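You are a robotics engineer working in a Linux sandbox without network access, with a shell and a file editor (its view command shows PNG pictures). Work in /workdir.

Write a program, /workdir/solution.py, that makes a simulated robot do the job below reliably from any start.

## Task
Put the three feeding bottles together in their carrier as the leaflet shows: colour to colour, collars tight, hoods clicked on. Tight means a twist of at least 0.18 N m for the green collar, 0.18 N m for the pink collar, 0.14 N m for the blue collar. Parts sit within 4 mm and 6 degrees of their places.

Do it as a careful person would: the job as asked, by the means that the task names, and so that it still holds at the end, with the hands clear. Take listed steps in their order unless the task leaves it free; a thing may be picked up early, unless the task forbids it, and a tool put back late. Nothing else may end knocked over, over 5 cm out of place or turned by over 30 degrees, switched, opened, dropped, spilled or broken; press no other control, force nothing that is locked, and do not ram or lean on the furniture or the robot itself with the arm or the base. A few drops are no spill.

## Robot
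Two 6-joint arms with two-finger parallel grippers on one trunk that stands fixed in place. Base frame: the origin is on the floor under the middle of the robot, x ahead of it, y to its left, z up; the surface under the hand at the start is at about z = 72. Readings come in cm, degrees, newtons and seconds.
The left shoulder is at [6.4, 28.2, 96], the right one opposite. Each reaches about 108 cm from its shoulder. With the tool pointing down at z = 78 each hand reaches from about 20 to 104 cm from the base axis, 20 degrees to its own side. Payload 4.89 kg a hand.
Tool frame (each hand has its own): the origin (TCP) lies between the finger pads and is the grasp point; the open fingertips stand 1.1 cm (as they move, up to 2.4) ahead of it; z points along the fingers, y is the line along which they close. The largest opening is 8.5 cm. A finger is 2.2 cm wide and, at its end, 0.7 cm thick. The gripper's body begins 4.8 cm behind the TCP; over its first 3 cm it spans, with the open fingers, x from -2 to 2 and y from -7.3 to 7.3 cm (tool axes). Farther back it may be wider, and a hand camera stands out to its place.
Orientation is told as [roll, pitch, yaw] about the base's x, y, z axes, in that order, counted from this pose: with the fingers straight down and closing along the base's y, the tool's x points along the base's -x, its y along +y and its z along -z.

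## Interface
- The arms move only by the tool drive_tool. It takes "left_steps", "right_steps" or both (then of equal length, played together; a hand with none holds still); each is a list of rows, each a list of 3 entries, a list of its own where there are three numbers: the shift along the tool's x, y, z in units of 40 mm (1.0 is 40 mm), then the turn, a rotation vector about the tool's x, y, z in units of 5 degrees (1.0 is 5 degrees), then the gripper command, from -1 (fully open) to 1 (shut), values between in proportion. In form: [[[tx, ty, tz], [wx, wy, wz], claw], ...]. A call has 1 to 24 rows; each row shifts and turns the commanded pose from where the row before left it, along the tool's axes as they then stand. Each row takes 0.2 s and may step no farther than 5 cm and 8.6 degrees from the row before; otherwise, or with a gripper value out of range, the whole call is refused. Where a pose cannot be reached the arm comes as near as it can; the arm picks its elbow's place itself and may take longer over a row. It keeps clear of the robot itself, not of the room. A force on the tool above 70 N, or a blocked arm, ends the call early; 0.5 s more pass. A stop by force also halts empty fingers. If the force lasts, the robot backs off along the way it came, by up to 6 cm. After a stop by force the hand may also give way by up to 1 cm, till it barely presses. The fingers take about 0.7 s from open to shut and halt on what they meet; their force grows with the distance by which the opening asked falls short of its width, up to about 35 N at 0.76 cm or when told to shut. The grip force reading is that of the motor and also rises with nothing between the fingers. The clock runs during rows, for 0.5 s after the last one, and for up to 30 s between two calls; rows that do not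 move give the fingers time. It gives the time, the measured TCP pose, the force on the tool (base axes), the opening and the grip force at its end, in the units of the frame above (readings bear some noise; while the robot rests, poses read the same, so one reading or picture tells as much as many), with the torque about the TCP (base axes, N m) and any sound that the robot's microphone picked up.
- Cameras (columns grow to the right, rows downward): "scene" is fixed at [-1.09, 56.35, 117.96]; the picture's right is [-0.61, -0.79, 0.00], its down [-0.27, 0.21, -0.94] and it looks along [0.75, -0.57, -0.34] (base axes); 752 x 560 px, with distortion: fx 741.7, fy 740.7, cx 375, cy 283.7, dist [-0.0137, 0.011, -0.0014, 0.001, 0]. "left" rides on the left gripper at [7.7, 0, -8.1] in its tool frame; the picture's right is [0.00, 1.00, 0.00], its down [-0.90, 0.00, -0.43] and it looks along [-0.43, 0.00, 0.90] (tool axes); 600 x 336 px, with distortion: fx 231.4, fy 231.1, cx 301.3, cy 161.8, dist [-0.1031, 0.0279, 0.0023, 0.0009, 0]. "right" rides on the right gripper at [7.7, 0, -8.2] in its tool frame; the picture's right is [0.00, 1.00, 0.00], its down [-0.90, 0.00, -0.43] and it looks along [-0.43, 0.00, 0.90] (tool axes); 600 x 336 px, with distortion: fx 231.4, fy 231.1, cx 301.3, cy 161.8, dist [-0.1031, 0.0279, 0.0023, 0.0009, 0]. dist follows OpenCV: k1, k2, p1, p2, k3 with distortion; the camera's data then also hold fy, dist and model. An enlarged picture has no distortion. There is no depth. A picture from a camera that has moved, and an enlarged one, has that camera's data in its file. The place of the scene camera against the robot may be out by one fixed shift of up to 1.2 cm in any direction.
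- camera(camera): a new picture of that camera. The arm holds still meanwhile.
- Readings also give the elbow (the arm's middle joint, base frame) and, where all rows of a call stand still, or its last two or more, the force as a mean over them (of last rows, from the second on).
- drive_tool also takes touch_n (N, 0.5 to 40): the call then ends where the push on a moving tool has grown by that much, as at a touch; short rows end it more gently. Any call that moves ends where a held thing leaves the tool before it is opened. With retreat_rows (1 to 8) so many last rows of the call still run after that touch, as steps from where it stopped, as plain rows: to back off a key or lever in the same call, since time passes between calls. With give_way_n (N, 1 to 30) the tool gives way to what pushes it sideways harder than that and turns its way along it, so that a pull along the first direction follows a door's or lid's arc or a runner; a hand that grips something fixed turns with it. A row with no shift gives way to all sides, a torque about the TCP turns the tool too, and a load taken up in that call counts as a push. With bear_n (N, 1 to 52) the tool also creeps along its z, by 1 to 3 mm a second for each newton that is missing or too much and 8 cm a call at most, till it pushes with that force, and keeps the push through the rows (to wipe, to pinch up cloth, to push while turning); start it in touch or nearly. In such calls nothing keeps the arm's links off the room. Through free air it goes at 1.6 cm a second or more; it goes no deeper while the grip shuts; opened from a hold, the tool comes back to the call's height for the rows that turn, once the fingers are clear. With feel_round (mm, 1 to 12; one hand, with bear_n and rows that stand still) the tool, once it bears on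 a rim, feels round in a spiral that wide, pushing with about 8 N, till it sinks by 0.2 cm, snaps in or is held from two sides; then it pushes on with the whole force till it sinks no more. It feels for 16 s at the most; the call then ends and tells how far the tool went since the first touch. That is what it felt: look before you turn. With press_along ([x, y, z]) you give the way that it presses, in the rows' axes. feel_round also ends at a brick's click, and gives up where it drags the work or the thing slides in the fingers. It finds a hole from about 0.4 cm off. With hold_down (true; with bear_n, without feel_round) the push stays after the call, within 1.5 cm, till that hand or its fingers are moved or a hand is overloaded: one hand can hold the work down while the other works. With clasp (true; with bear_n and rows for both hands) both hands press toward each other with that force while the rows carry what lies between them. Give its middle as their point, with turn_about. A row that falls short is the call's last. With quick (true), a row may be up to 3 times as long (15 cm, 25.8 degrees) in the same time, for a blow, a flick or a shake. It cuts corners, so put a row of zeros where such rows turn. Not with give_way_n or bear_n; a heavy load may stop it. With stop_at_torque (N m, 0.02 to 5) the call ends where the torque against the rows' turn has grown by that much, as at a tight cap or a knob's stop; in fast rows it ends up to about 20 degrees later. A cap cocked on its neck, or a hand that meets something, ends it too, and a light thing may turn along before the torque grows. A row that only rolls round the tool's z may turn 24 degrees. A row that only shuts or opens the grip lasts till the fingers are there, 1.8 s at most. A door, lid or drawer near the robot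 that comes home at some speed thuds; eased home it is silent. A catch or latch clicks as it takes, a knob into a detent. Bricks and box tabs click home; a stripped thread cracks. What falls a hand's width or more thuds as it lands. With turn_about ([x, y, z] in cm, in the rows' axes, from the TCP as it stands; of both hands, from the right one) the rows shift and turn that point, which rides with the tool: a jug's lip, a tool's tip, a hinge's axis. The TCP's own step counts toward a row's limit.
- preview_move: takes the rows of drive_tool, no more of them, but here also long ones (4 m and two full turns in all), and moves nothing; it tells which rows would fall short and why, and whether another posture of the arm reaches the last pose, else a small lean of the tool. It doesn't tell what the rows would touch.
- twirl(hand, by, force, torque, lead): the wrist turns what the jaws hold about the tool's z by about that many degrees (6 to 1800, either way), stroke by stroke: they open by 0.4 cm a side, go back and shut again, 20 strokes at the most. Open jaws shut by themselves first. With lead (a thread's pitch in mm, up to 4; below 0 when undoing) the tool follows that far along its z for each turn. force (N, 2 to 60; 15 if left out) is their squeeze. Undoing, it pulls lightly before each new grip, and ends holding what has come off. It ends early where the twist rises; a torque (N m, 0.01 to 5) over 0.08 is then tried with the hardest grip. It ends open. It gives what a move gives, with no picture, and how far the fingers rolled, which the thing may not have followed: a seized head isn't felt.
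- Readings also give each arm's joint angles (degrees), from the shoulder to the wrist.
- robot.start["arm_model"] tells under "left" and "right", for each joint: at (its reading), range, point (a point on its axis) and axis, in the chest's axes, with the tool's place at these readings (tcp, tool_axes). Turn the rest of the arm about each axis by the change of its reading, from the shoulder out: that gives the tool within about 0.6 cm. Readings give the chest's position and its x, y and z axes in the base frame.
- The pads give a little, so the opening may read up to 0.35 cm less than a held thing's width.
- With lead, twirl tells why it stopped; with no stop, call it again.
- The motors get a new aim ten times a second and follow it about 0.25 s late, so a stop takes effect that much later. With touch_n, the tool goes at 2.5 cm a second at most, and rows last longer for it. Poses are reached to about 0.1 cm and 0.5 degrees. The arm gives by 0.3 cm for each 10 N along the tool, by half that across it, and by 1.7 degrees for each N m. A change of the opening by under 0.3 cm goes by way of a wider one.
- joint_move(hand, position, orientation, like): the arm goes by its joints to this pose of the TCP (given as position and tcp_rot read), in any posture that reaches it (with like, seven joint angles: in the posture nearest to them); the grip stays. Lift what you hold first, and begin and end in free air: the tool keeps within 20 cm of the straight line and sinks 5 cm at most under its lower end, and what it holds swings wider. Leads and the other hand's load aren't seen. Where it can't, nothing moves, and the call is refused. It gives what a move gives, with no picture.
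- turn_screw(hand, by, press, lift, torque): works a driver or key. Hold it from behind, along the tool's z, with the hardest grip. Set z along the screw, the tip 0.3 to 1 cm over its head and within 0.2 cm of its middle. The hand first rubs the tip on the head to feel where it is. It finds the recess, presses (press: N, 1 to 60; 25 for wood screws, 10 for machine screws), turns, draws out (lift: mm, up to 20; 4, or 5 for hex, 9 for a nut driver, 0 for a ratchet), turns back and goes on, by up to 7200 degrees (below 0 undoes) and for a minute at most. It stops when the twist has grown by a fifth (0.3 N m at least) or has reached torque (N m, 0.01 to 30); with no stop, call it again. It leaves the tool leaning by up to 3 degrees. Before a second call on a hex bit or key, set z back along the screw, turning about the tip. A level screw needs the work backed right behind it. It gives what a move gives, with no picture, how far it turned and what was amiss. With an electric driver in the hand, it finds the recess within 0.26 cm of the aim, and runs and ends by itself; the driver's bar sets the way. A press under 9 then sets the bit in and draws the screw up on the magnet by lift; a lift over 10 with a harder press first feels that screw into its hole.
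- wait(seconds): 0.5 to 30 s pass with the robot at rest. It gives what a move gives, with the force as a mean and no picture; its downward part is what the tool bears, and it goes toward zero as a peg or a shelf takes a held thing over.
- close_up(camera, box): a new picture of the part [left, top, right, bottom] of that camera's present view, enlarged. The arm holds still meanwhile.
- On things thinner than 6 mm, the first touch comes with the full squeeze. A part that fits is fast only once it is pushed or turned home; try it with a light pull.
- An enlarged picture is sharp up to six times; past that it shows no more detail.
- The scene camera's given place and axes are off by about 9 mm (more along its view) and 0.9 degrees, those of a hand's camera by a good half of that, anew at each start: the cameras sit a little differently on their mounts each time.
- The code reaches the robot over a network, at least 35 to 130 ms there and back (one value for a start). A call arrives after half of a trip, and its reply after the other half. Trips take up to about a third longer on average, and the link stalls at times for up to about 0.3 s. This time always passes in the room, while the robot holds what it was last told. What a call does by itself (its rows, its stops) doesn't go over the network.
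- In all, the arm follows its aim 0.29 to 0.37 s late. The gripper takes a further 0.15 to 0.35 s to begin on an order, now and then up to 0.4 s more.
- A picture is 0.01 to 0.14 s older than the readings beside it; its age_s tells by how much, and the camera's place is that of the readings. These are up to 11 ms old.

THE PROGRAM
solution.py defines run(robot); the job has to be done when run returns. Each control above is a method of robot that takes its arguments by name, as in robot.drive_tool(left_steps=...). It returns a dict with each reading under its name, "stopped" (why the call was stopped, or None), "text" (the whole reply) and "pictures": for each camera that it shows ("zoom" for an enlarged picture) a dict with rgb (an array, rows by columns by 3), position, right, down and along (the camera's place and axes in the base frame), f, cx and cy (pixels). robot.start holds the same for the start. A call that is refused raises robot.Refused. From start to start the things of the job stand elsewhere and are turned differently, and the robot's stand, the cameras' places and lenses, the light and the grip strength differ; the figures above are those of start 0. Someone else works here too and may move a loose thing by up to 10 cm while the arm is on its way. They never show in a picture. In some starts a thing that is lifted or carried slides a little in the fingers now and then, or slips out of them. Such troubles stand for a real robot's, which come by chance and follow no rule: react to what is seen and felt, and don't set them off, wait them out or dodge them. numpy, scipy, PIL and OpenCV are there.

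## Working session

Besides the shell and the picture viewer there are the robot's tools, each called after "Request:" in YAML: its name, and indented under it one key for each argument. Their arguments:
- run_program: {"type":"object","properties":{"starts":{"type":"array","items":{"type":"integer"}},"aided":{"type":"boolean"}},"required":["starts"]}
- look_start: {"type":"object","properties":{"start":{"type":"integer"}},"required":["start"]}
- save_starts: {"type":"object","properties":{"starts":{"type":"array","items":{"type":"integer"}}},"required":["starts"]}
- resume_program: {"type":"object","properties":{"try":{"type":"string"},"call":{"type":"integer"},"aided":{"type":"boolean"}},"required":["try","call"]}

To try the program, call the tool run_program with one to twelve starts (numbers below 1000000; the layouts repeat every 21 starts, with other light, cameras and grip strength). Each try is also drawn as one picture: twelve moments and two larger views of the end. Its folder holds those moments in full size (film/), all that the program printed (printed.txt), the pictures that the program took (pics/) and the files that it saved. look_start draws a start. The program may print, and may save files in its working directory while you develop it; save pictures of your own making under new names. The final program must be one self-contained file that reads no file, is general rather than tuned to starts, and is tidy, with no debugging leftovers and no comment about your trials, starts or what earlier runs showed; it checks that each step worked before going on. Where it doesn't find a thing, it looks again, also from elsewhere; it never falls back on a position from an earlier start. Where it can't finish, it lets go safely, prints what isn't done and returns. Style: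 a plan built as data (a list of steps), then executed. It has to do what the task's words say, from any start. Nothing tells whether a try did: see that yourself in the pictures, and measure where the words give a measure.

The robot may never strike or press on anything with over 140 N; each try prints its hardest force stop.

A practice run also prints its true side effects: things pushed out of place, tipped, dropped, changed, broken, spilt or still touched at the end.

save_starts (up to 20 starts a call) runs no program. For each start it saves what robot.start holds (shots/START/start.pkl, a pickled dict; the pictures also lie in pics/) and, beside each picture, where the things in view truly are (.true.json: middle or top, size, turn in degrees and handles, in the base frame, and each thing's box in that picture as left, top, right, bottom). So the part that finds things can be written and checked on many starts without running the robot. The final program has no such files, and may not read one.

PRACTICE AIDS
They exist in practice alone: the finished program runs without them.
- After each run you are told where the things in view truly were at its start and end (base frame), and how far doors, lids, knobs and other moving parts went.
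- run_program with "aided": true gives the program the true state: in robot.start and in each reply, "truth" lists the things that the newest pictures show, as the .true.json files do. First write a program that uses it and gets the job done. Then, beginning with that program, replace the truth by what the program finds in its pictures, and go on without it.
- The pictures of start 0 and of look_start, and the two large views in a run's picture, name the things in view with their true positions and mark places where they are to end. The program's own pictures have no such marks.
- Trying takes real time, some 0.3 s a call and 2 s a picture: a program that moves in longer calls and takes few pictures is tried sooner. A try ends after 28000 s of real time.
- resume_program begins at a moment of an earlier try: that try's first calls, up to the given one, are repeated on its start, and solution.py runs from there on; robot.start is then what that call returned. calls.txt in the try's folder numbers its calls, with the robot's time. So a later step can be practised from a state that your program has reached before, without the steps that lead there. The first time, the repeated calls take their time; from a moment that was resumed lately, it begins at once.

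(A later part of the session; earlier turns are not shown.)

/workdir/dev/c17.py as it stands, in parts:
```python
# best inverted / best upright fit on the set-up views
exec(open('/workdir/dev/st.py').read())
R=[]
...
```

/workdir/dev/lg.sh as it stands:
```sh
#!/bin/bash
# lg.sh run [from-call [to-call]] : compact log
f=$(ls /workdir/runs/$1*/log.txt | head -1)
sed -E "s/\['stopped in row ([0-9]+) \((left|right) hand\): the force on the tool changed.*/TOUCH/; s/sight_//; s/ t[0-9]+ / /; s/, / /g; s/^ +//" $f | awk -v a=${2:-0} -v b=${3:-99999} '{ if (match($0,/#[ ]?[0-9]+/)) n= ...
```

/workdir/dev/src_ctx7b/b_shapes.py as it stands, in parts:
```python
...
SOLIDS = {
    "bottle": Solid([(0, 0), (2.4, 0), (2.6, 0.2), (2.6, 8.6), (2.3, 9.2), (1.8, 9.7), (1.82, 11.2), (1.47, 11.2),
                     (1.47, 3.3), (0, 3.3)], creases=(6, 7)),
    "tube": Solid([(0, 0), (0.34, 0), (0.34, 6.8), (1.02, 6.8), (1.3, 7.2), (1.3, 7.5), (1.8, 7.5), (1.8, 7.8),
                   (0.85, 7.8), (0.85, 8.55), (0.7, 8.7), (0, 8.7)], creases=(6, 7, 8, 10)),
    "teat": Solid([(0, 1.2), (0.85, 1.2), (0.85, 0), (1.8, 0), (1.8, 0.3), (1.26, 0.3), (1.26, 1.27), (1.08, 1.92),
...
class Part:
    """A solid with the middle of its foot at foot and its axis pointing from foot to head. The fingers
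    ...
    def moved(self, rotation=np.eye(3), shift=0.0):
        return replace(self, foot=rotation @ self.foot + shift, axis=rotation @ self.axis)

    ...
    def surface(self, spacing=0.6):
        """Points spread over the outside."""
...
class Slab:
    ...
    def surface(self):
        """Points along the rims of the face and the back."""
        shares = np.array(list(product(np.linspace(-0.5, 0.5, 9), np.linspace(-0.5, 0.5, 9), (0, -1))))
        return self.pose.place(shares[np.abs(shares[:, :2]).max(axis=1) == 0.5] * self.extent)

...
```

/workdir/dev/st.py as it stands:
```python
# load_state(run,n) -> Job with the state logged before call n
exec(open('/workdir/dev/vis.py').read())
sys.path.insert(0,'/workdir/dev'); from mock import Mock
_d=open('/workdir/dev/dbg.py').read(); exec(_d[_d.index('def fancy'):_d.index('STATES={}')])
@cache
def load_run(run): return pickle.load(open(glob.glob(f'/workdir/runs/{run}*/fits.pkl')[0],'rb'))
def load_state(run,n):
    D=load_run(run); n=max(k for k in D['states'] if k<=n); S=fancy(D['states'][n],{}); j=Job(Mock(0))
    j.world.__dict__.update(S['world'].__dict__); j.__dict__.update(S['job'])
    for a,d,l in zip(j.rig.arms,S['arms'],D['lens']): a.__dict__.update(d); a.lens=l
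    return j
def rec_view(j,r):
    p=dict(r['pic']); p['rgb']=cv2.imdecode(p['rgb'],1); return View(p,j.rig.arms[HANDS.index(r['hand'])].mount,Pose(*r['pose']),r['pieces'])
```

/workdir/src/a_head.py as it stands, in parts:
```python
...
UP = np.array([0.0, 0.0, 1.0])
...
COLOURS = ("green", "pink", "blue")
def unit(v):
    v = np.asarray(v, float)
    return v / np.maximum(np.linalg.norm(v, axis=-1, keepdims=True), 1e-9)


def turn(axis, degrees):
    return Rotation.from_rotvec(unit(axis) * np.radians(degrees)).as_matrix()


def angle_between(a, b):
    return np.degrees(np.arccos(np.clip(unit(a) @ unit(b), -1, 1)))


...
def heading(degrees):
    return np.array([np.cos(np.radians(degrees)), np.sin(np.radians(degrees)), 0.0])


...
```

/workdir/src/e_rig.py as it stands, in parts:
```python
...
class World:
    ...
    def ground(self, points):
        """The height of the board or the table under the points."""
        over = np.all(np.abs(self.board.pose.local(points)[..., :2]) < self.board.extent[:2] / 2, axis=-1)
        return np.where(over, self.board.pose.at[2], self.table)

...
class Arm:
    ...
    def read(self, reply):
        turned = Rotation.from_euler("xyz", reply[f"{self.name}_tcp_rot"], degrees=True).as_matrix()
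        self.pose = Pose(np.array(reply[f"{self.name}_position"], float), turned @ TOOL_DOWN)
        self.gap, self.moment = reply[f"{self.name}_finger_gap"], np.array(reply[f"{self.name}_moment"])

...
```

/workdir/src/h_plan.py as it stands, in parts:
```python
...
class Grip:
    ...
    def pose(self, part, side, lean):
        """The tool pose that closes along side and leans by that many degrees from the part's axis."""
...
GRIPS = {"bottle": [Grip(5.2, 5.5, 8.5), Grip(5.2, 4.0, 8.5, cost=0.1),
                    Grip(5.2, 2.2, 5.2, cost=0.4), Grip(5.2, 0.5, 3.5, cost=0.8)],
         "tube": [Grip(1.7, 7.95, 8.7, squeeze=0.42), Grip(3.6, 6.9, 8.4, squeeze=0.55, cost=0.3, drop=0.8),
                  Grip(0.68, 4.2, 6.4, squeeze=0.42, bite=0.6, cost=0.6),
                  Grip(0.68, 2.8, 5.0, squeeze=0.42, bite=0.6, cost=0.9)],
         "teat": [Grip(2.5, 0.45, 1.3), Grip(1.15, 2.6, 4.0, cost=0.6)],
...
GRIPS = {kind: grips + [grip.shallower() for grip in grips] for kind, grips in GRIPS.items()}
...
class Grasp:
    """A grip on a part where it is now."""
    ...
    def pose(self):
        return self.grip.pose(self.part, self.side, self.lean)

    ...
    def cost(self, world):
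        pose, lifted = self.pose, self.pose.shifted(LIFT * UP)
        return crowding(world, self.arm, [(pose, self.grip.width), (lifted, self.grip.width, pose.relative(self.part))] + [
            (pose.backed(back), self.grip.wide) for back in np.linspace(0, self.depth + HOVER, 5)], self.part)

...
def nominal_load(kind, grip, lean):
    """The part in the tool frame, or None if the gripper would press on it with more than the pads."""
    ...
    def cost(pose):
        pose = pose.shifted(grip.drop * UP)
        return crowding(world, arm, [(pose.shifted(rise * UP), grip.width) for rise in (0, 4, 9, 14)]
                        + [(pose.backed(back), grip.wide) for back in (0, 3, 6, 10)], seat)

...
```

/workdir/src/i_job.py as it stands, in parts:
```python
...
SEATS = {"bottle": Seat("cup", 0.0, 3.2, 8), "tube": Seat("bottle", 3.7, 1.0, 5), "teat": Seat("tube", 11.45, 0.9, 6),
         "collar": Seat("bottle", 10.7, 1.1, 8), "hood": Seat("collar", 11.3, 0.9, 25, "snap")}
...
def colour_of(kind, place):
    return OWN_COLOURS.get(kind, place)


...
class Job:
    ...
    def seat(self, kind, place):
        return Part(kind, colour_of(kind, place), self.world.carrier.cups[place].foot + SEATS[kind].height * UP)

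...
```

Request:
run_program:
  starts: [3007,3009,3013,3015,3017,3019,3021,3023]
  aided: true

```text
start 3007: the program ran to its end; ended at 441 s after 317 calls; force stops 0; side effects: bottles vent2 on the floor; picture: runs/034_start3007/film.png
truly, at the start (base frame, cm): green feeding bottle middle [59.6, 31.0, 78.6], turned 87.0 degrees; vent tube middle [60.3, 22.7, 74.2], turned -153.0 degrees; teat middle [69.7, 32.8, 74.7], turned 157.0 degrees; pink feeding bottle middle [54.3, 42.8, 77.6], turned -54.0 degrees; vent tube middle [37.7, 24.2, 76.3], turned -153.0 degrees; teat middle [47.7, 21.6, 75.0], turned 98.0 degrees; blue feeding bottle middle [47.2, 15.1, 78.6], turned -95.0 degrees; vent tube middle [36.5, 37.0, 76.3], turned 170.0 degrees; teat middle [47.2, 3.3, 75.0], turned -115.0 degrees; green collar middle [67.2, -31.2, 74.0], turned 129.0 degrees; green hood middle [53.4, -33.2, 75.5], turned -35.0 degrees; pink collar middle [42.9, -31.4, 74.0], turned -166.0 degrees; pink hood middle [53.9, -16.3, 75.5], turned 168.0 degrees; blue collar middle [40.9, -20.1, 74.0], turned -30.0 degrees; blue hood middle [62.8, -16.9, 75.5], turned -129.0 degrees; bottle carrier middle [58.9, 2.0, 74.9], turned -90.0 degrees
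truly, at the end (base frame, cm): green feeding bottle middle [59.5, 10.2, 79.2], turned 73.0 degrees; vent tube middle [59.5, 1.9, 81.6], turned 116.0 degrees; teat middle [69.7, 32.8, 74.7], turned 157.0 degrees; pink feeding bottle middle [59.4, 1.9, 79.2], turned -99.0 degrees; vent tube middle [59.6, 10.2, 81.6], turned -168.0 degrees; teat middle [47.7, 21.6, 75.0], turned 98.0 degrees; blue feeding bottle middle [59.4, -6.2, 79.2], turned -155.0 degrees; vent tube middle [31.0, 46.2, 1.2], turned -151.0 degrees; teat middle [47.2, 3.3, 75.0], turned -115.0 degrees; green collar middle [67.2, -31.2, 74.0], turned 129.0 degrees; green hood middle [53.4, -33.2, 75.5], turned -35.0 degrees; pink collar middle [42.9, -31.4, 74.0], turned -166.0 degrees; pink hood middle [53.9, -16.3, 75.5], turned 168.0 degrees; blue collar middle [40.9, -20.1, 74.0], turned -31.0 degrees; blue hood middle [62.8, -16.9, 75.5], turned -130.0 degrees
Trying to put the tube at the pink mark: the white tube has left the fingers.
Trying to put the tube at the blue mark: there is no way to bring the white tube to its place.
Trying to put the tube at the blue mark: there is no way to bring the white tube to its place.
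Trying to put the tube at the blue mark: there is no way to bring the white tube to its place.
Trying to put the tube at the blue mark: there is no way to bring the white tube to its place.
Trying to put the tube at the blue mark: there is no way to bring the white tube to its place.
Trying to put the tube at the blue mark: there is no way to bring the white tube to its place.
Trying to put the tube at the blue mark: there is no way to bring the white tube to its place.
Trying to put the tube at the blue mark: there is no way to bring the white tube to its place.
Trying to put the tube at the blue mark: there is no way to bring the white tube to its place.
Trying to put the tube at the blue mark: there is no way to bring the white tube to its place.
Trying to put the tube at the blue mark: there is no way to bring the white tube to its place.
Trying to put the tube at the blue mark: there is no way to bring the white tube to its place.
Not done: put the tube at the blue mark; put the teat at the green mark; put the teat at the pink mark; put the teat at the blue mark; put the collar at the green mark; put the collar at the pink mark; put the collar at the blue mark; tighten the collar at the green mark; tighten the collar at the pink mark; tighten the collar at the blue mark; put the hood at the green mark; put the hood at the pink mark; put the hood at the blue mark

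start 3009: the program ran to its end; ended at 1456 s after 861 calls; force stops 0; side effects: bottles vent1 on the floor; picture: runs/034_start3009/film.png
truly, at the start (base frame, cm): green feeding bottle middle [51.3, 22.0, 78.6], turned -173.0 degrees; vent tube middle [37.4, 15.6, 76.3], turned 2.0 degrees; teat middle [52.5, 31.9, 74.0], turned 81.0 degrees; pink feeding bottle middle [77.9, 24.4, 74.6], turned -85.0 degrees; vent tube middle [36.7, -12.2, 76.3], turned 14.0 degrees; teat middle [36.5, -18.9, 74.5], turned 164.0 degrees; blue feeding bottle middle [48.2, 1.6, 78.6], turned -100.0 degrees; vent tube middle [36.3, 2.1, 76.3], turned 83.0 degrees; teat middle [36.2, -25.3, 74.0], turned 103.0 degrees; green collar middle [42.8, -34.5, 74.0], turned -4.0 degrees; green hood middle [62.5, -42.9, 75.5], turned -135.0 degrees; pink collar middle [66.3, -31.5, 74.0], turned 115.0 degrees; pink hood middle [45.0, -7.5, 75.5], turned -177.0 degrees; blue collar middle [45.2, -43.0, 74.0], turned 91.0 degrees; blue hood middle [57.5, -27.9, 75.5], turned 54.0 degrees; bottle leaflet middle [83.3, -5.2, 85.3], turned -90.0 degrees
truly, at the end (base frame, cm): green feeding bottle middle [59.6, 0.2, 79.2], turned 157.0 degrees; vent tube middle [59.6, 0.3, 81.6], turned -29.0 degrees; teat middle [52.5, 31.9, 74.0], turned 81.0 degrees; pink feeding bottle middle [59.6, -8.0, 79.2], turned -84.0 degrees; vent tube middle [27.4, -18.6, 1.2], turned 106.0 degrees; teat middle [36.5, -18.9, 74.5], turned 164.0 degrees; blue feeding bottle middle [59.5, -16.2, 79.2], turned -85.0 degrees; vent tube middle [59.5, -8.0, 81.6], turned 49.0 degrees; teat middle [36.2, -25.3, 74.0], turned 103.0 degrees; green collar middle [42.8, -34.5, 74.0],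 turned -4.0 degrees; green hood middle [62.5, -42.9, 75.5], turned -135.0 degrees; pink collar middle [66.3, -31.5, 74.0], turned 115.0 degrees; pink hood middle [45.0, -7.5, 75.5], turned -177.0 degrees; blue collar middle [45.2, -43.0, 74.0], turned 91.0 degrees; blue hood middle [57.5, -27.9, 75.5], turned 54.0 degrees
truly, parts that move: door lever turns from 0 (shut) to 40 (open) degrees: -0 at the start, -0 to -0 on the way, -0 at the end
 bottle to its place.
Trying to put the bottle at the pink mark: the pink bottle has left the fingers.
Trying to put the bottle at the pink mark: there is no way to bring the pink bottle to its place.
Trying to get ready: the pink bottle needs another grasp.
Trying to put the bottle at the pink mark: there is no way to bring the pink bottle to its place.
Trying to get ready: the fingers missed the pink bottle.
Trying to put the bottle at the pink mark: there is no way to bring the pink bottle to its place.
Trying to put the tube at the pink mark: the white tube has left the fingers.
Trying to put the tube at the pink mark: the white tube has left the fingers.
Trying to put the tube at the blue mark: the white tube needs another grasp.
Trying to put the tube at the blue mark: the white tube needs another grasp.
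Trying to put the tube at the blue mark: the white tube needs another grasp.
Trying to put the tube at the blue mark: the white tube needs another grasp.
Trying to put the tube at the blue mark: the white tube is not where it was.
Trying to put the tube at the blue mark: there is no way to bring the white tube to its place.
Trying to get ready: the white tube needs another grasp.
Trying to put the tube at the blue mark: there is no way to bring the white tube to its place.
Trying to get ready: the white tube needs another grasp.
Trying to put the tube at the blue mark: there is no way to bring the white tube to its place.
Trying to get ready: the white tube needs another grasp.
Trying to put the tube at the blue mark: there is no way to bring the white tube to its place.
Trying to get ready: the white tube is not where it was.
Trying to put the tube at the blue mark: there is no way to bring the white tube to its place.
Trying to get ready: the white tube needs another grasp.
Trying to put the tube at the blue mark: there is no way to bring the white tube to its place.
Trying to get ready: the white tube is not where it was.
Trying to put the tube at the blue mark: there is no way to bring the white tube to its place.
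Not done: put the tube at the blue mark; put the teat at the green mark; put the teat at the pink mark; put the teat at the blue mark; put the collar at the green mark; put the collar at the pink mark; put the collar at the blue mark; tighten the collar at the green mark; tighten the collar at the pink mark; tighten the collar at the blue mark; put the hood at the green mark; put the hood at the pink mark; put the hood at the blue mark

start 3013: the program ran to its end; ended at 1570 s after 975 calls; force stops 0; side effects: none; picture: runs/034_start3013/film.png
truly, at the start (base frame, cm): green feeding bottle middle [47.4, -6.0, 78.6], turned -38.0 degrees; vent tube middle [49.3, 5.4, 74.2], turned -171.0 degrees; teat middle [35.5, 14.0, 74.0], turned -56.0 degrees; pink feeding bottle middle [75.7, 14.0, 74.6], turned 87.0 degrees; vent tube middle [53.9, 14.8, 74.2], turned -108.0 degrees; teat middle [54.3, -41.5, 75.0], turned 78.0 degrees; blue feeding bottle middle [47.5, 26.7, 77.6], turned 156.0 degrees; vent tube middle [38.9, -14.2, 73.7], turned 68.0 degrees; teat middle [61.4, -32.1, 75.0], turned 113.0 degrees; green collar middle [37.7, -35.6, 73.8], turned -2.0 degrees; green hood middle [45.5, -25.6, 75.5], turned -6.0 degrees; pink collar middle [48.3, -51.0, 73.7], turned -78.0 degrees; pink hood middle [36.7, -28.1, 75.1], turned 115.0 degrees; blue collar middle [61.9, -53.4, 73.0], turned 135.0 degrees; blue hood middle [66.0, -40.4, 75.5], turned 16.0 degrees; bottle carrier middle [58.9, -13.0, 74.9], turned -90.0 degrees
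truly, at the end (base frame, cm): green feeding bottle middle [59.6, -4.8, 79.2], turned -12.0 degrees; teat middle [59.6, -12.9, 87.1], turned -59.0 degrees; pink feeding bottle middle [59.6, -12.9, 79.2], turned -165.0 degrees; teat middle [59.6, -4.8, 87.1], turned 90.0 degrees; blue feeding bottle middle [59.5, -21.2, 79.2], turned 111.0 degrees; teat middle [59.4, -21.1, 87.1], turned 46.0 degrees; green collar middle [59.6, -4.8, 84.7], turned 38.0 degrees; green hood middle [59.6, -4.8, 87.5], turned -22.0 degrees; pink collar middle [59.6, -12.9, 84.7], turned -138.0 degrees; pink hood middle [59.6, -12.9, 87.5], turned 158.0 degrees; blue collar middle [59.5, -21.2, 84.7], turned -68.0 degrees; blue hood middle [59.5, -21.2, 87.5], turned 16.0 degrees
Trying to put the bottle at the pink mark: there is no way to bring the pink bottle to its place.
Trying to put the teat at the pink mark: the amber teat has left the fingers.
Trying to put the collar at the blue mark: the blue collar has left the fingers.
Trying to put the collar at the blue mark: there is no way to bring the blue collar to its place.
Trying to get ready: the blue collar needs another grasp.
Trying to put the collar at the blue mark: there is no way to bring the blue collar to its place.
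The green collar is tight at 0.43 N m.
The pink collar is tight at 0.80 N m.
The blue collar is tight at 0.40 N m.
All three bottles are put together.

start 3015: the program ran to its end; ended at 1548 s after 959 calls; force stops 0; side effects: none; picture: runs/034_start3015/film.png
truly, at the start (base frame, cm): green feeding bottle middle [65.0, 18.1, 78.6], turned 130.0 degrees; vent tube middle [64.5, 38.1, 76.3], turned -177.0 degrees; teat middle [48.1, 35.6, 74.5], turned 58.0 degrees; pink feeding bottle middle [51.2, 17.8, 78.6], turned -62.0 degrees; vent tube middle [52.5, 2.3, 74.2], turned 156.0 degrees; teat middle [46.3, -14.0, 74.5], turned -158.0 degrees; blue feeding bottle middle [85.9, 26.8, 74.6], turned 88.0 degrees; vent tube middle [70.5, 35.8, 76.3], turned -58.0 degrees; teat middle [46.9, -27.7, 74.6], turned -57.0 degrees; green collar middle [47.3, -5.3, 73.7], turned -18.0 degrees; green hood middle [66.5, -35.0, 75.5], turned -90.0 degrees; pink collar middle [56.7, -37.3, 74.0], turned 77.0 degrees; pink hood middle [72.5, -26.0, 75.5], turned -54.0 degrees; blue collar middle [54.1, -13.8, 74.0], turned 170.0 degrees; blue hood middle [73.8, -39.0, 75.5], turned 18.0 degrees; grey draining board middle [63.5, -3.0, 74.7], turned -90.0 degrees
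truly, at the end (base frame, cm): green feeding bottle middle [69.5, 5.3, 79.2], turned 115.0 degrees; pink feeding bottle middle [69.6, -2.9, 79.2], turned -106.0 degrees; blue feeding bottle middle [69.4, -11.1, 79.2], turned 155.0 degrees; teat middle [69.5, -11.1, 87.1], turned -55.0 degrees; green collar middle [69.5, 5.3, 84.7], turned -156.0 degrees; green hood middle [69.5, 5.3, 87.5], turned -49.0 degrees; pink collar middle [69.6, -2.9, 84.7], turned 106.0 degrees; pink hood middle [69.6, -2.9, 87.5], turned -22.0 degrees; blue collar middle [69.4, -11.1, 84.7], turned 76.0 degrees; blue hood middle [69.4, -11.1, 87.5], turned -14.0 degrees
Trying to put the bottle at the blue mark: there is no way to bring the blue bottle to its place.
Trying to put the bottle at the blue mark: the blue bottle has left the fingers.
Trying to put the tube at the blue mark: the white tube has left the fingers.
The green collar is tight at 0.42 N m.
The pink collar is tight at 0.40 N m.
The blue collar is tight at 0.44 N m.
Trying to put the hood at the blue mark: the blue hood has left the fingers.
Trying to put the hood at the blue mark: the blue hood needs another grasp.
Trying to put the hood at the blue mark: the blue hood is turned in the fingers.
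Trying to put the hood at the blue mark: the blue hood does not go in as it was held.
All three bottles are put together.

start 3017: the program ran to its end; ended at 723 s after 513 calls; force stops 0; side effects: none; picture: runs/034_start3017/film.png
truly, at the start (base frame, cm): green feeding bottle middle [41.5, 43.3, 77.6], turned 151.0 degrees; vent tube middle [47.5, 31.9, 74.2], turned 104.0 degrees; teat middle [39.0, 14.8, 75.0], turned -114.0 degrees; pink feeding bottle middle [68.2, 38.1, 78.6], turned -84.0 degrees; vent tube middle [41.7, 3.2, 74.2], turned 0.0 degrees; teat middle [36.8, -13.9, 74.5], turned 11.0 degrees; blue feeding bottle middle [64.3, 21.6, 78.6], turned 37.0 degrees; vent tube middle [55.1, 43.9, 76.3], turned 165.0 degrees; teat middle [48.8, 26.1, 75.0], turned -135.0 degrees; green collar middle [43.5, -6.4, 74.0], turned -27.0 degrees; green hood middle [64.3, -31.9, 75.5], turned -116.0 degrees; pink collar middle [56.2, -35.8, 73.8], turned 12.0 degrees; pink hood middle [54.9, -22.1, 75.5], turned -135.0 degrees; blue collar middle [44.1, -30.7, 74.0], turned 68.0 degrees; blue hood middle [64.8, -17.1, 75.5], turned -175.0 degrees; bottle carrier middle [58.9, 2.0, 74.9], turned -90.0 degrees
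truly, at the end (base frame, cm): green feeding bottle middle [59.4, 10.2, 79.2], turned 136.0 degrees; vent tube middle [59.6, 1.9, 81.6], turned 120.0 degrees; teat middle [65.3, -4.5, 74.4], turned -102.0 degrees; pink feeding bottle middle [59.5, 1.9, 79.2], turned 178.0 degrees; vent tube middle [59.5, -6.2, 81.6], turned 95.0 degrees; teat middle [59.6, 1.8, 87.1], turned 12.0 degrees; blue feeding bottle middle [59.6, -6.3, 79.2], turned -7.0 degrees; vent tube middle [59.4, 10.3, 81.6], turned 151.0 degrees; teat middle [59.3, 10.3, 87.1], turned -135.0 degrees; green collar middle [43.5, -6.4, 74.0], turned -27.0 degrees; green hood middle [64.3, -31.9, 75.5], turned -116.0 degrees; pink collar middle [56.2, -35.8, 73.8], turned 12.0 degrees; pink hood middle [54.9, -22.1, 75.5], turned -135.0 degrees; blue collar middle [44.1, -30.7, 74.0], turned 68.0 degrees; blue hood middle [60.4, 31.9, 75.5], turned 173.0 degrees
Trying to put the bottle at the pink mark: the pink bottle has left the fingers.
Trying to put the teat at the pink mark: the amber teat has left the fingers.
Trying to put the teat at the blue mark: there is no way to bring the amber teat to its place.
Trying to put the teat at the blue mark: there is no way to bring the amber teat to its place.
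Trying to put the teat at the blue mark: there is no way to bring the amber teat to its place.
Trying to put the teat at the blue mark: there is no way to bring the amber teat to its place.
Trying to put the teat at the blue mark: there is no way to bring the amber teat to its place.
Trying to put the teat at the blue mark: there is no way to bring the amber teat to its place.
Trying to put the teat at the blue mark: there is no way to bring the amber teat to its place.
Trying to put the teat at the blue mark: there is no way to bring the amber teat to its place.
Trying to put the teat at the blue mark: there is no way to bring the amber teat to its place.
Trying to put the teat at the blue mark: there is no way to bring the amber teat to its place.
Trying to put the teat at the blue mark: there is no way to bring the amber teat to its place.
Trying to put the teat at the blue mark: there is no way to bring the amber teat to its place.
Not done: put the teat at the blue mark; put the collar at the green mark; put the collar at the pink mark; put the collar at the blue mark; tighten the collar at the green mark; tighten the collar at the pink mark; tighten the collar at the blue mark; put the hood at the green mark; put the hood at the pink mark; put the hood at the blue mark

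start 3019: the program ran to its end; ended at 1415 s after 922 calls; force stops 0; side effects: none; picture: runs/034_start3019/film.png
truly, at the start (base frame, cm): green feeding bottle middle [76.2, 27.4, 77.6], turned -43.0 degrees; vent tube middle [47.5, 5.4, 74.2], turned 118.0 degrees; teat middle [54.9, 7.9, 75.0], turned 85.0 degrees; pink feeding bottle middle [54.5, 28.9, 78.6], turned -9.0 degrees; vent tube middle [41.6, 1.2, 76.3], turned 70.0 degrees; teat middle [41.5, 11.7, 74.5], turned -85.0 degrees; blue feeding bottle middle [72.9, -6.5, 78.6], turned -91.0 degrees; vent tube middle [62.3, 16.4, 74.2], turned -65.0 degrees; teat middle [41.4, 19.6, 74.0], turned 67.0 degrees; green collar middle [51.8, -17.0, 74.0], turned -111.0 degrees; green hood middle [58.1, -34.8, 75.5], turned -172.0 degrees; pink collar middle [46.2, -37.7, 74.0], turned -62.0 degrees; pink hood middle [51.6, -3.0, 75.5], turned -9.0 degrees; blue collar middle [70.4, -34.6, 74.0], turned 32.0 degrees; blue hood middle [66.9, -26.8, 75.5], turned -100.0 degrees; bottle carrier middle [63.9, -3.0, 74.9], turned -90.0 degrees
truly, at the end (base frame, cm): green feeding bottle middle [64.5, 5.2, 79.2], turned -58.0 degrees; pink feeding bottle middle [64.5, -3.0, 79.2], turned 3.0 degrees; teat middle [64.6, -11.2, 87.1], turned -116.0 degrees; blue feeding bottle middle [64.5, -11.3, 79.2], turned -47.0 degrees; green collar middle [64.5, 5.2, 84.7], turned -173.0 degrees; green hood middle [64.5, 5.2, 87.5], turned -137.0 degrees; pink collar middle [64.5, -3.0, 84.7], turned -21.0 degrees; pink hood middle [64.5, -3.0, 87.5], turned 16.0 degrees; blue collar middle [64.5, -11.3, 84.7], turned -137.0 degrees; blue hood middle [64.5, -11.3, 87.5], turned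 -104.0 degrees
Trying to put the collar at the blue mark: the blue collar has left the fingers.
The green collar is tight at 0.48 N m.
The pink collar is tight at 0.45 N m.
The blue collar is tight at 0.36 N m.
Trying to put the hood at the blue mark: the blue hood has left the fingers.
Trying to put the hood at the blue mark: the blue hood has left the fingers.
Trying to put the hood at the blue mark: the blue hood has left the fingers.
All three bottles are put together.

start 3021: the program ran to its end; ended at 1470 s after 901 calls; force stops 0; side effects: none; picture: runs/034_start3021/film.png
truly, at the start (base frame, cm): green feeding bottle middle [69.4, 20.2, 78.6], turned -14.0 degrees; vent tube middle [75.4, 36.1, 73.2], turned -125.0 degrees; teat middle [57.6, 42.0, 74.0], turned 56.0 degrees; pink feeding bottle middle [64.2, 37.4, 78.6], turned -90.0 degrees; vent tube middle [43.3, 4.4, 73.7], turned 107.0 degrees; teat middle [42.4, 23.6, 74.7], turned -137.0 degrees; blue feeding bottle middle [54.1, 33.4, 78.6], turned 50.0 degrees; vent tube middle [72.9, 5.0, 73.6], turned 41.0 degrees; teat middle [42.1, -22.9, 74.6], turned -50.0 degrees; green collar middle [53.3, 11.0, 74.0], turned 133.0 degrees; green hood middle [54.1, -4.9, 75.5], turned -3.0 degrees; pink collar middle [41.9, -36.6, 73.5], turned 123.0 degrees; pink hood middle [57.0, -30.1, 75.5], turned -97.0 degrees; blue collar middle [46.3, -7.2, 74.0], turned -46.0 degrees; blue hood middle [70.5, -16.4, 75.5], turned 51.0 degrees; bottle carrier middle [63.9, 2.0, 74.9], turned -90.0 degrees
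truly, at the end (base frame, cm): green feeding bottle middle [64.5, 10.0, 79.2], turned -30.0 degrees; pink feeding bottle middle [64.6, 1.8, 79.2], turned -136.0 degrees; teat middle [64.7, -6.3, 87.1], turned -102.0 degrees; blue feeding bottle middle [64.6, -6.3, 79.2], turned -42.0 degrees; green collar middle [64.5, 10.0, 84.7], turned 160.0 degrees; green hood middle [64.5, 10.0, 87.5], turned 27.0 degrees; pink collar middle [64.6, 1.8, 84.7], turned -47.0 degrees; pink hood middle [64.6, 1.8, 87.5], turned -40.0 degrees; blue collar middle [64.6, -6.3, 84.7], turned -73.0 degrees; blue hood middle [64.6, -6.3, 87.5], turned 16.0 degrees
Trying to clear space: the white tube needs another grasp.
Trying to put the tube at the green mark: the white tube has left the fingers.
Trying to put the teat at the pink mark: the amber teat has left the fingers.
The green collar is tight at 0.43 N m.
The pink collar is tight at 0.50 N m.
The blue collar is tight at 0.46 N m.
All three bottles are put together.

start 3023: the program ran to its end; ended at 1486 s after 912 calls; force stops 0; side effects: none; picture: runs/034_start3023/film.png
truly, at the start (base frame, cm): green feeding bottle middle [92.4, 28.6, 74.6], turned -92.0 degrees; vent tube middle [52.6, 37.7, 73.2], turned 139.0 degrees; teat middle [83.2, 14.9, 75.0], turned 81.0 degrees; pink feeding bottle middle [76.1, 37.3, 78.6], turned 72.0 degrees; vent tube middle [68.3, 36.0, 74.1], turned 17.0 degrees; teat middle [54.3, -0.8, 75.0], turned -40.0 degrees; blue feeding bottle middle [63.2, -4.1, 78.6], turned 53.0 degrees; vent tube middle [63.5, 14.9, 74.2], turned 12.0 degrees; teat middle [57.1, 13.5, 75.0], turned 78.0 degrees; green collar middle [69.3, -37.7, 73.0], turned -103.0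 degrees; green hood middle [61.5, -20.3, 75.5], turned 104.0 degrees; pink collar middle [76.9, -37.2, 73.5], turned 94.0 degrees; pink hood middle [54.8, -32.5, 75.5], turned -147.0 degrees; blue collar middle [59.5, -13.0, 74.0], turned -90.0 degrees; blue hood middle [51.3, -22.1, 75.1], turned -80.0 degrees; grey draining board middle [68.5, 2.0, 74.7], turned -90.0 degrees
truly, at the end (base frame, cm): green feeding bottle middle [74.6, 10.2, 79.2], turned -101.0 degrees; teat middle [74.7, -6.1, 87.1], turned -175.0 degrees; pink feeding bottle middle [74.6, 2.0, 79.2], turned 28.0 degrees; vent tube middle [74.6, 2.0, 81.6], turned 89.0 degrees; teat middle [74.7, 2.0, 87.1], turned -70.0 degrees; blue feeding bottle middle [74.6, -6.2, 79.2], turned 99.0 degrees; vent tube middle [74.6, -6.2, 81.6], turned 147.0 degrees; teat middle [74.6, 10.3, 87.1], turned 34.0 degrees; green collar middle [74.6, 10.2, 84.7], turned -102.0 degrees; green hood middle [74.6, 10.2, 87.5], turned 59.0 degrees; pink collar middle [74.6, 2.0, 84.7], turned 28.0 degrees; pink hood middle [74.6, 2.0, 87.5], turned -117.0 degrees; blue collar middle [74.6, -6.2, 84.7], turned 139.0 degrees; blue hood middle [74.6, -6.2, 87.5], turned -46.0 degrees
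Trying to put the bottle at the green mark: there is no way to bring the green bottle to its place.
Trying to put the tube at the blue mark: the amber teat has been moved.
Trying to put the collar at the green mark: the green collar has left the fingers.
The green collar is tight at 0.43 N m.
The pink collar is tight at 0.55 N m.
The blue collar is tight at 0.53 N m.
All three bottles are put together.
```

```bash
cd /workdir; for s in 3007 3009 3013 3015 3017 3019 3021 3023; do echo == $s; grep -n "DROP\|left the fingers\|held thing" runs/034_start$s/log.txt | cut -c1-140; done
```

```text
== 3007
43:    # 241 left {} [36.62, 36.81, 92.19] gap 1.17 F [-0.3, 0.9, -0.2] M [-0.03, 0.03, -0.02] ['heard: thud', 'stopped in row 4 (left hand)
44:TROUBLE #241 the white tube has left the fingers
== 3009
26:DROP #191 pink bottle [62.54, -0.05, 94.63] 0 travel
27:TROUBLE #195 the pink bottle has left the fingers
84:DROP #436 white tube [36.66, -12.17, 88.33] 0 travel
87:TROUBLE #440 the white tube has left the fingers
100:    # 528 left {'touch_n': 5} [59.67, -8.03, 88.91] gap 1.26 F [0.4, -0.1, 0.0] M [0.0, 0.02, -0.02] ['stopped in row 6 (left hand): the
101:TROUBLE #528 the white tube has left the fingers
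== 3013
81:DROP #397 amber teat [61.36, -32.11, 91.13] 0 travel
83:TROUBLE #401 the amber teat has left the fingers
126:DROP #573 blue collar [59.53, -21.09, 92.0] 0 shift
127:TROUBLE #576 the blue collar has left the fingers
== 3015
37:DROP #225 blue bottle [69.49, -11.2, 83.03] 0 shift
38:    # 227 left {} [68.81, -11.22, 85.13] gap 3.96 F [0.5, 0.1, -0.7] M [0.0, 0.02, 0.03] ['stopped in row 2 (left hand): the held thing l
39:TROUBLE #227 the blue bottle has left the fingers
64:    # 332 left {} [55.18, 7.32, 80.61] gap 1.29 F [-0.3, 0.5, -0.8] M [-0.03, 0.0, 0.01] ['stopped in row 6 (left hand): the held thing l
65:TROUBLE #332 the white tube has left the fingers
179:DROP #838 blue hood [72.52, -11.18, 93.58] 0 travel
181:TROUBLE #842 the blue hood has left the fingers
== 3017
16:DROP #140 pink bottle [68.22, 38.11, 82.66] 0 shift
17:    # 143 left {} [68.22, 37.98, 84.66] gap 3.97 F [-0.3, 0.3, 1.8] M [0.03, 0.01, 0.02] ['stopped in row 2 (left hand): the held thing l
18:TROUBLE #143 the pink bottle has left the fingers
81:DROP #395 amber teat [61.6, -0.16, 91.14] 0 travel
82:TROUBLE #399 the amber teat has left the fingers
== 3019
106:DROP #448 blue collar [70.43, -34.58, 92.94] 0 travel
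108:TROUBLE #452 the blue collar has left the fingers
165:DROP #774 blue hood [66.68, -17.13, 94.54] 0 travel
167:TROUBLE #778 the blue hood has left the fingers
174:    # 820 right {} [61.6, -24.34, 86.32] gap 3.82 F [0.5, 0.6, -0.2] M [-0.02, 0.03, -0.03] ['heard: thud', 'stopped in row 9 (right han
175:TROUBLE #820 the blue hood has left the fingers
182:    # 862 right {} [60.15, -23.52, 83.95] gap 3.78 F [-0.4, -0.8, -1.4] M [0.02, 0.0, 0.01] ['stopped in row 9 (right hand): the held th
183:TROUBLE #862 the blue hood has left the fingers
== 3021
46:DROP #245 white tube [55.58, 14.53, 88.81] 11 travel
48:TROUBLE #249 the white tube has left the fingers
91:DROP #416 amber teat [41.81, -22.93, 75.67] 24 shift
92:TROUBLE #418 the amber teat has left the fingers
== 3023
102:DROP #488 green collar [69.32, -37.67, 73.8] 0 shift
103:TROUBLE #490 the green collar has left the fingers
```

```bash
cd /workdir && dev/lg.sh 034_start3007 190 245; echo; dev/lg.sh 034_start3015 318 375; echo; dev/lg.sh 034_start3019 762 915; echo; dev/lg.sh 034_start3009 505 530
```

```text
inspect #190 blue bottle sc 0.58 d [-0.06 -0.0 0.03] ERR [0.04 -0.03 0.02] tilt 0.2/0
>put #193 tube green
loose #197 white tube sc 0.52 d [-0.05 -0.0 -0.02] ERR [-0.04 0.01 0.07] tilt 0.0/0
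loose #199 white tube sc 0.46 d [0.0 -0.01 0.0] ERR [-0.03 0.01 0.07] tilt 0.0/0
close_on #203 left w1.7 gap 1.6 lean 0
standing #211 green bottle sc 0.44 d [0.07 0.04 0.0] ERR [0.07 0.03 -0.0] tilt 0.0/0
load #213 gap 1.6 sc 0.46 change 0.16 ERR [0.05 0.06 -0.04] tilt 1.3/0
# 219 left {'touch_n': 5} [59.61 10.28 87.72] gap 1.6 F [1.1 0.2 0.8] M [0.0 -0.01 0.04] TOUCH
lower #219 True short -0.00 off [-0.0 0.03] F [1.1 0.2 0.8] gap 1.6
inspect #223 white tube sc 0.48 d [-0.01 -0.0 -0.02] ERR [-0.04 0.03 0.03] tilt 0.2/0
>put #225 tube pink
loose #230 white tube sc 0.62 d [-0.01 0.02 0.01] ERR [0.01 0.02 0.07] tilt 0.0/0
loose #232 white tube sc 0.54 d [-0.0 -0.01 -0.03] ERR [0.01 0.01 0.04] tilt 0.0/0
close_on #238 left w1.7 gap 1.6 lean 10
# 241 left {} [36.62 36.81 92.19] gap 1.17 F [-0.3 0.9 -0.2] M [-0.03 0.03 -0.02] ['heard: thud' 'stopped in row 4 (left hand): the held thing left the tool; the commanded pose is now the measured one
TROUBLE #241 the white tube has left the fingers
>survey #243

inspect #319 white tube sc 0.45 d [-0.0 0.01 -0.06] ERR [0.01 -0.07 0.02] tilt 0.5/0
>put #321 tube blue
loose #325 white tube sc 0.49 d [-0.06 0.01 -0.06] ERR [-0.02 0.02 0.05] tilt 78.1/79
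loose #327 white tube sc 0.46 d [0.02 -0.02 -0.01] ERR [-0.0 -0.0 0.04] tilt 78.2/79
close_on #331 left w1.7 gap 1.62 lean -50
# 332 left {} [55.18 7.32 80.61] gap 1.29 F [-0.3 0.5 -0.8] M [-0.03 0.0 0.01] ['stopped in row 6 (left hand): the held thing left the tool; the commanded pose is now the measured one']
TROUBLE #332 the white tube has left the fingers
>survey #334
find_parts #360 co0.75 co0.71 ho0.69 co0.68 ho0.62 ho0.60 tu0.53 te0.53 te0.51 te0.44
>put #360 tube blue
loose #363 white tube sc 0.50 d [-0.03 0.05 -0.11] ERR [0.04 -0.01 0.02] tilt 78.4/79
loose #365 white tube sc 0.45 d [0.01 -0.02 0.0] ERR [0.05 -0.03 0.02] tilt 78.4/79
close_on #368 right w1.7 gap 1.6 lean -60

>put #764 hood blue
loose #768 blue hood sc 0.37 d [-0.03 -0.06 0.1] ERR [-0.0 0.03 0.05] tilt 0.0/0
loose #770 blue hood sc 0.39 d [-0.01 -0.01 -0.01] ERR [-0.01 0.02 0.04] tilt 0.0/0
close_on #773 right w5.06 gap 5.04 lean 0
DROP #774 blue hood [66.68 -17.13 94.54] 0 travel
# 777 right {} [66.53 -13.23 93.73] gap 5.91 F [-0.6 -0.1 0.2] M [-0.03 0.0 0.02] ['heard: thud']
TROUBLE #778 the blue hood has left the fingers
>survey #778
find_parts #806 ho0.61
>put #806 hood blue
loose #809 blue hood sc 0.49 d [-0.06 -0.02 -0.03] ERR [-0.03 -0.06 -0.03] tilt 96.9/96
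loose #811 blue hood sc 0.50 d [0.03 0.04 0.04] ERR [0.0 -0.02 0.0] tilt 95.8/96
close_on #817 right w5.06 gap 4.99 lean 80
# 820 right {} [61.6 -24.34 86.32] gap 3.82 F [0.5 0.6 -0.2] M [-0.02 0.03 -0.03] ['heard: thud' 'stopped in row 9 (right hand): the held thing left the tool; the commanded pose is now the measured on
TROUBLE #820 the blue hood has left the fingers
>survey #822
find_parts #850 ho0.53
>put #850 hood blue
loose #853 blue hood sc 0.56 d [0.0 -0.08 0.03] ERR [-0.01 0.02 -0.04] tilt 96.8/96
loose #855 blue hood sc 0.55 d [-0.01 -0.01 -0.0] ERR [-0.02 0.01 -0.04] tilt 97.0/96
close_on #859 right w5.06 gap 5.05 lean 70
# 862 right {} [60.15 -23.52 83.95] gap 3.78 F [-0.4 -0.8 -1.4] M [0.02 0.0 0.01] ['stopped in row 9 (right hand): the held thing left the tool; the commanded pose is now the measured one']
TROUBLE #862 the blue hood has left the fingers
>survey #864
find_parts #892 ho0.62
>put #892 hood blue
loose #895 blue hood sc 0.53 d [-0.03 -0.03 -0.09] ERR [0.03 -0.11 -0.09] tilt 96.3/96
loose #897 blue hood sc 0.49 d [-0.0 0.01 0.01] ERR [0.03 -0.11 -0.07] tilt 96.2/96
close_on #901 right w5.06 gap 4.93 lean -70
standing #911 blue collar sc 0.73 d [0.03 0.06 0.0] ERR [0.12 -0.08 -0.03] tilt 0.0/0
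load #913 gap 4.93 sc 0.63 change 0.06 ERR [-0.01 0.01 -0.05] tilt 0.2/0

close_on #508 left w1.7 gap 1.65 lean 0
standing #516 pink bottle sc 0.51 d [0.08 -0.0 0.0] ERR [0.0 0.02 -0.01] tilt 0.0/0
load #518 gap 1.65 sc 0.55 change 0.38 ERR [0.12 -0.02 -0.04] tilt 2.0/1
load #521 gap 1.65 sc 0.56 change 0.01 ERR [0.02 0.0 -0.07] tilt 0.2/0
# 528 left {'touch_n': 5} [59.67 -8.03 88.91] gap 1.26 F [0.4 -0.1 0.0] M [0.0 0.02 -0.02] ['stopped in row 6 (left hand): the held thing left the tool; the commanded pose is now the measured one']
TROUBLE #528 the white tube has left the fingers
>survey #530
```

```bash
cd /workdir && for d in runs/01[6-9]_* runs/02[0-5]_* runs/03[014]_*; do [ -f $d/log.txt ] || continue; a=$(grep "sight_load" $d/log.txt | sed -E 's/.*gap ([0-9.]+).*change ([0-9.]+).*/\1 \2/' | awk '$2>0.3{printf "%s:%s ",$1,$2}'); n=$(grep -c "sight_load" $d/log.txt); s=$(grep -c "left the fingers" $d/log.txt); r=$(grep -c DROP $d/log.txt); echo "${d#runs/} n=$n slips=$((s-r)) $a"; done | column -c 200
```

```text
bash: column: command not found
```

```bash
cd /workdir && for d in runs/02[0-5]_* runs/03[014]_*; do [ -f $d/log.txt ] || continue; a=$(grep "sight_load" $d/log.txt | sed -E 's/.*gap ([0-9.]+).*change ([0-9.]+).*/\1 \2/' | awk '$2>0.3{printf "%.0f:%.1f ",$1,$2}'); n=$(grep -c "sight_load" $d/log.txt); s=$(grep -c "left the fingers" $d/log.txt); r=$(grep -c DROP $d/log.txt); echo "${d#runs/} n$n s$((s-r)) $a"; done | sed 's/_start/:/' | paste - - 
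```

```text
020:10 n2 s0 	020:11 n16 s0 3:0.3 
020:12 n2 s0 	020:14 n15 s0 
020:15 n5 s0 	020:3 n16 s0 5:0.7 
020:8 n15 s0 	020:9 n17 s1 2:0.8 5:0.3 
023:10 n15 s0 	023:12 n15 s0 
023:13 n15 s0 	023:15 n16 s1 5:0.6 
023:17 n17 s0 5:0.4 2:0.8 	023:18 n5 s0 
023:19 n16 s0 5:0.6 	023:6 n16 s0 
024:21 n17 s0 3:0.4 	024:22 n15 s0 
024:23 n16 s1 3:0.5 	024:25 n15 s0 
024:26 n15 s0 	024:28 n0 s0 
024:30 n15 s0 	024:36 n15 s0 
024:37 n15 s0 	024:39 n16 s0 3:0.3 
025:24 n15 s0 	025:27 n15 s0 
025:29 n15 s0 	025:31 n15 s0 
025:32 n15 s0 	025:33 n17 s0 3:0.4 3:0.3 
025:38 n15 s0 	025:49 n15 s0 
030:1995 n17 s0 5:0.5 2:0.5 	030:2001 n15 s0 
031:3004 n11 s0 	031:3006 n9 s0 2:0.4 
031:3008 n22 s0 5:1.2 5:0.4 5:0.4 5:0.7 5:0.7 	031:3010 n17 s0 
031:3012 n15 s0 	031:3014 n17 s2 2:0.5 5:0.5 
031:3016 n11 s3 	034:3007 n5 s1 
034:3009 n6 s1 2:0.4 	034:3013 n16 s0 5:0.6 
034:3015 n17 s1 5:5.5 	034:3017 n9 s0 2:0.3 
034:3019 n15 s2 	034:3021 n15 s0 
034:3023 n15 s0 	
```

```bash
cd /workdir && cat > dev/h5.py <<'E'
# where can a fallen part be gripped?
exec(open('/workdir/dev/st.py').read())
j=load_state('034_start3017',500); w=j.world; c=w.carrier.pose.at; print('carrier',c.round(1),'leaf',(w.fixed[-1].pose.at-c).round(1),[ (p.name,(p.middle-c).round(1),p.axis.round(2)) for p in w.loose if p.kind=='teat'])
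kind=sys.argv[1]; tilt=int(sys.argv[2]); order=[*SEATS]
w.mounted={(k,p):j.seat(k,p) for k in order[:order.index(kind)+1] for p in COLOURS if (k,p)!=(kind,'blue')}
rng=np.random.default_rng(0)
def any_grasp(part):
    level=unit(np.cross(part.axis,UP) if part.tilt>5 else heading(90))
    for lean in sorted(range(-170,181,10),key=lambda l:abs(abs(l)-part.tilt)):
        for spin in range(0,360,15):
            side=turn(part.axis,spin)@level
            if angle_between(turn(side,lean)@part.axis,UP)<65:
                for grip,arm in product(GRIPS[kind],j.rig.arms):
                    if nominal_load(kind,grip,lean) and Grasp(arm,part,grip,side,lean).cost(w)<np.inf: return True
    return False
for x in (-8,-6,6,8,11):
    row=''
    for y in (-16,-12,-8,-4,0):
        n=0
        for d in ((0,90,200) if 0<tilt<180 else (0,)):
            ax=turn(heading(d),tilt)@UP; p=Part(kind,colour_of(kind,'blue'),c+[x,y,0]-ax*SOLIDS[kind].height/2,ax); X=p.surface(); p=p.moved(shift=UP*(w.ground(X)-X[:,2]).max()); w.loose=[p]
            n+=any_grasp(p)
        row+=f' {n}'
    print(kind,tilt,'x',x,row,flush=True)
E
(timeout 500 python dev/h5.py teat 108 > /tmp/a.txt 2>&1 &); timeout 500 sh -c "python dev/h5.py collar 0; python dev/h5.py hood 94"; cat /tmp/a.txt; grep -h leaf dev/lay.txt | head -3
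```

```text
carrier [59.5  2.  73.6] leaf [20.5  2.2 11.7] [('amber teat', array([ 5.9, -6.5,  0.7]), array([-0.63,  0.74, -0.21]))]
collar 0 x -8  1 1 1 1 1
collar 0 x -6  1 1 0 0 0
collar 0 x 6  1 1 1 1 1
collar 0 x 8  1 1 1 1 1
collar 0 x 11  1 1 1 1 1
carrier [59.5  2.  73.6] leaf [20.5  2.2 11.7] [('amber teat', array([ 5.9, -6.5,  0.7]), array([-0.63,  0.74, -0.21]))]
hood 94 x -8  3 3 3 3 3
hood 94 x -6  3 3 1 3 1
hood 94 x 6  3 3 1 3 2
hood 94 x 8  3 3 3 3 3
hood 94 x 11  1 1 1 1 1
carrier [59.5  2.  73.6] leaf [20.5  2.2 11.7] [('amber teat', array([ 5.9, -6.5,  0.7]), array([-0.63,  0.74, -0.21]))]
teat 108 x -8  3 1 0 1 0
teat 108 x -6  1 0 0 0 0
   bottle leaflet [78.5, -21.2, 85.3] [42.0, 19.3, 26.5] -90.0  [72.0, 98.5]
   bottle leaflet [82.1, -16.5, 85.3] [42.0, 19.3, 26.5] -90.0  [72.0, 98.5]
   bottle leaflet [83.3, -11.4, 85.3] [42.0, 19.3, 26.5] -90.0  [72.0, 98.5]
```

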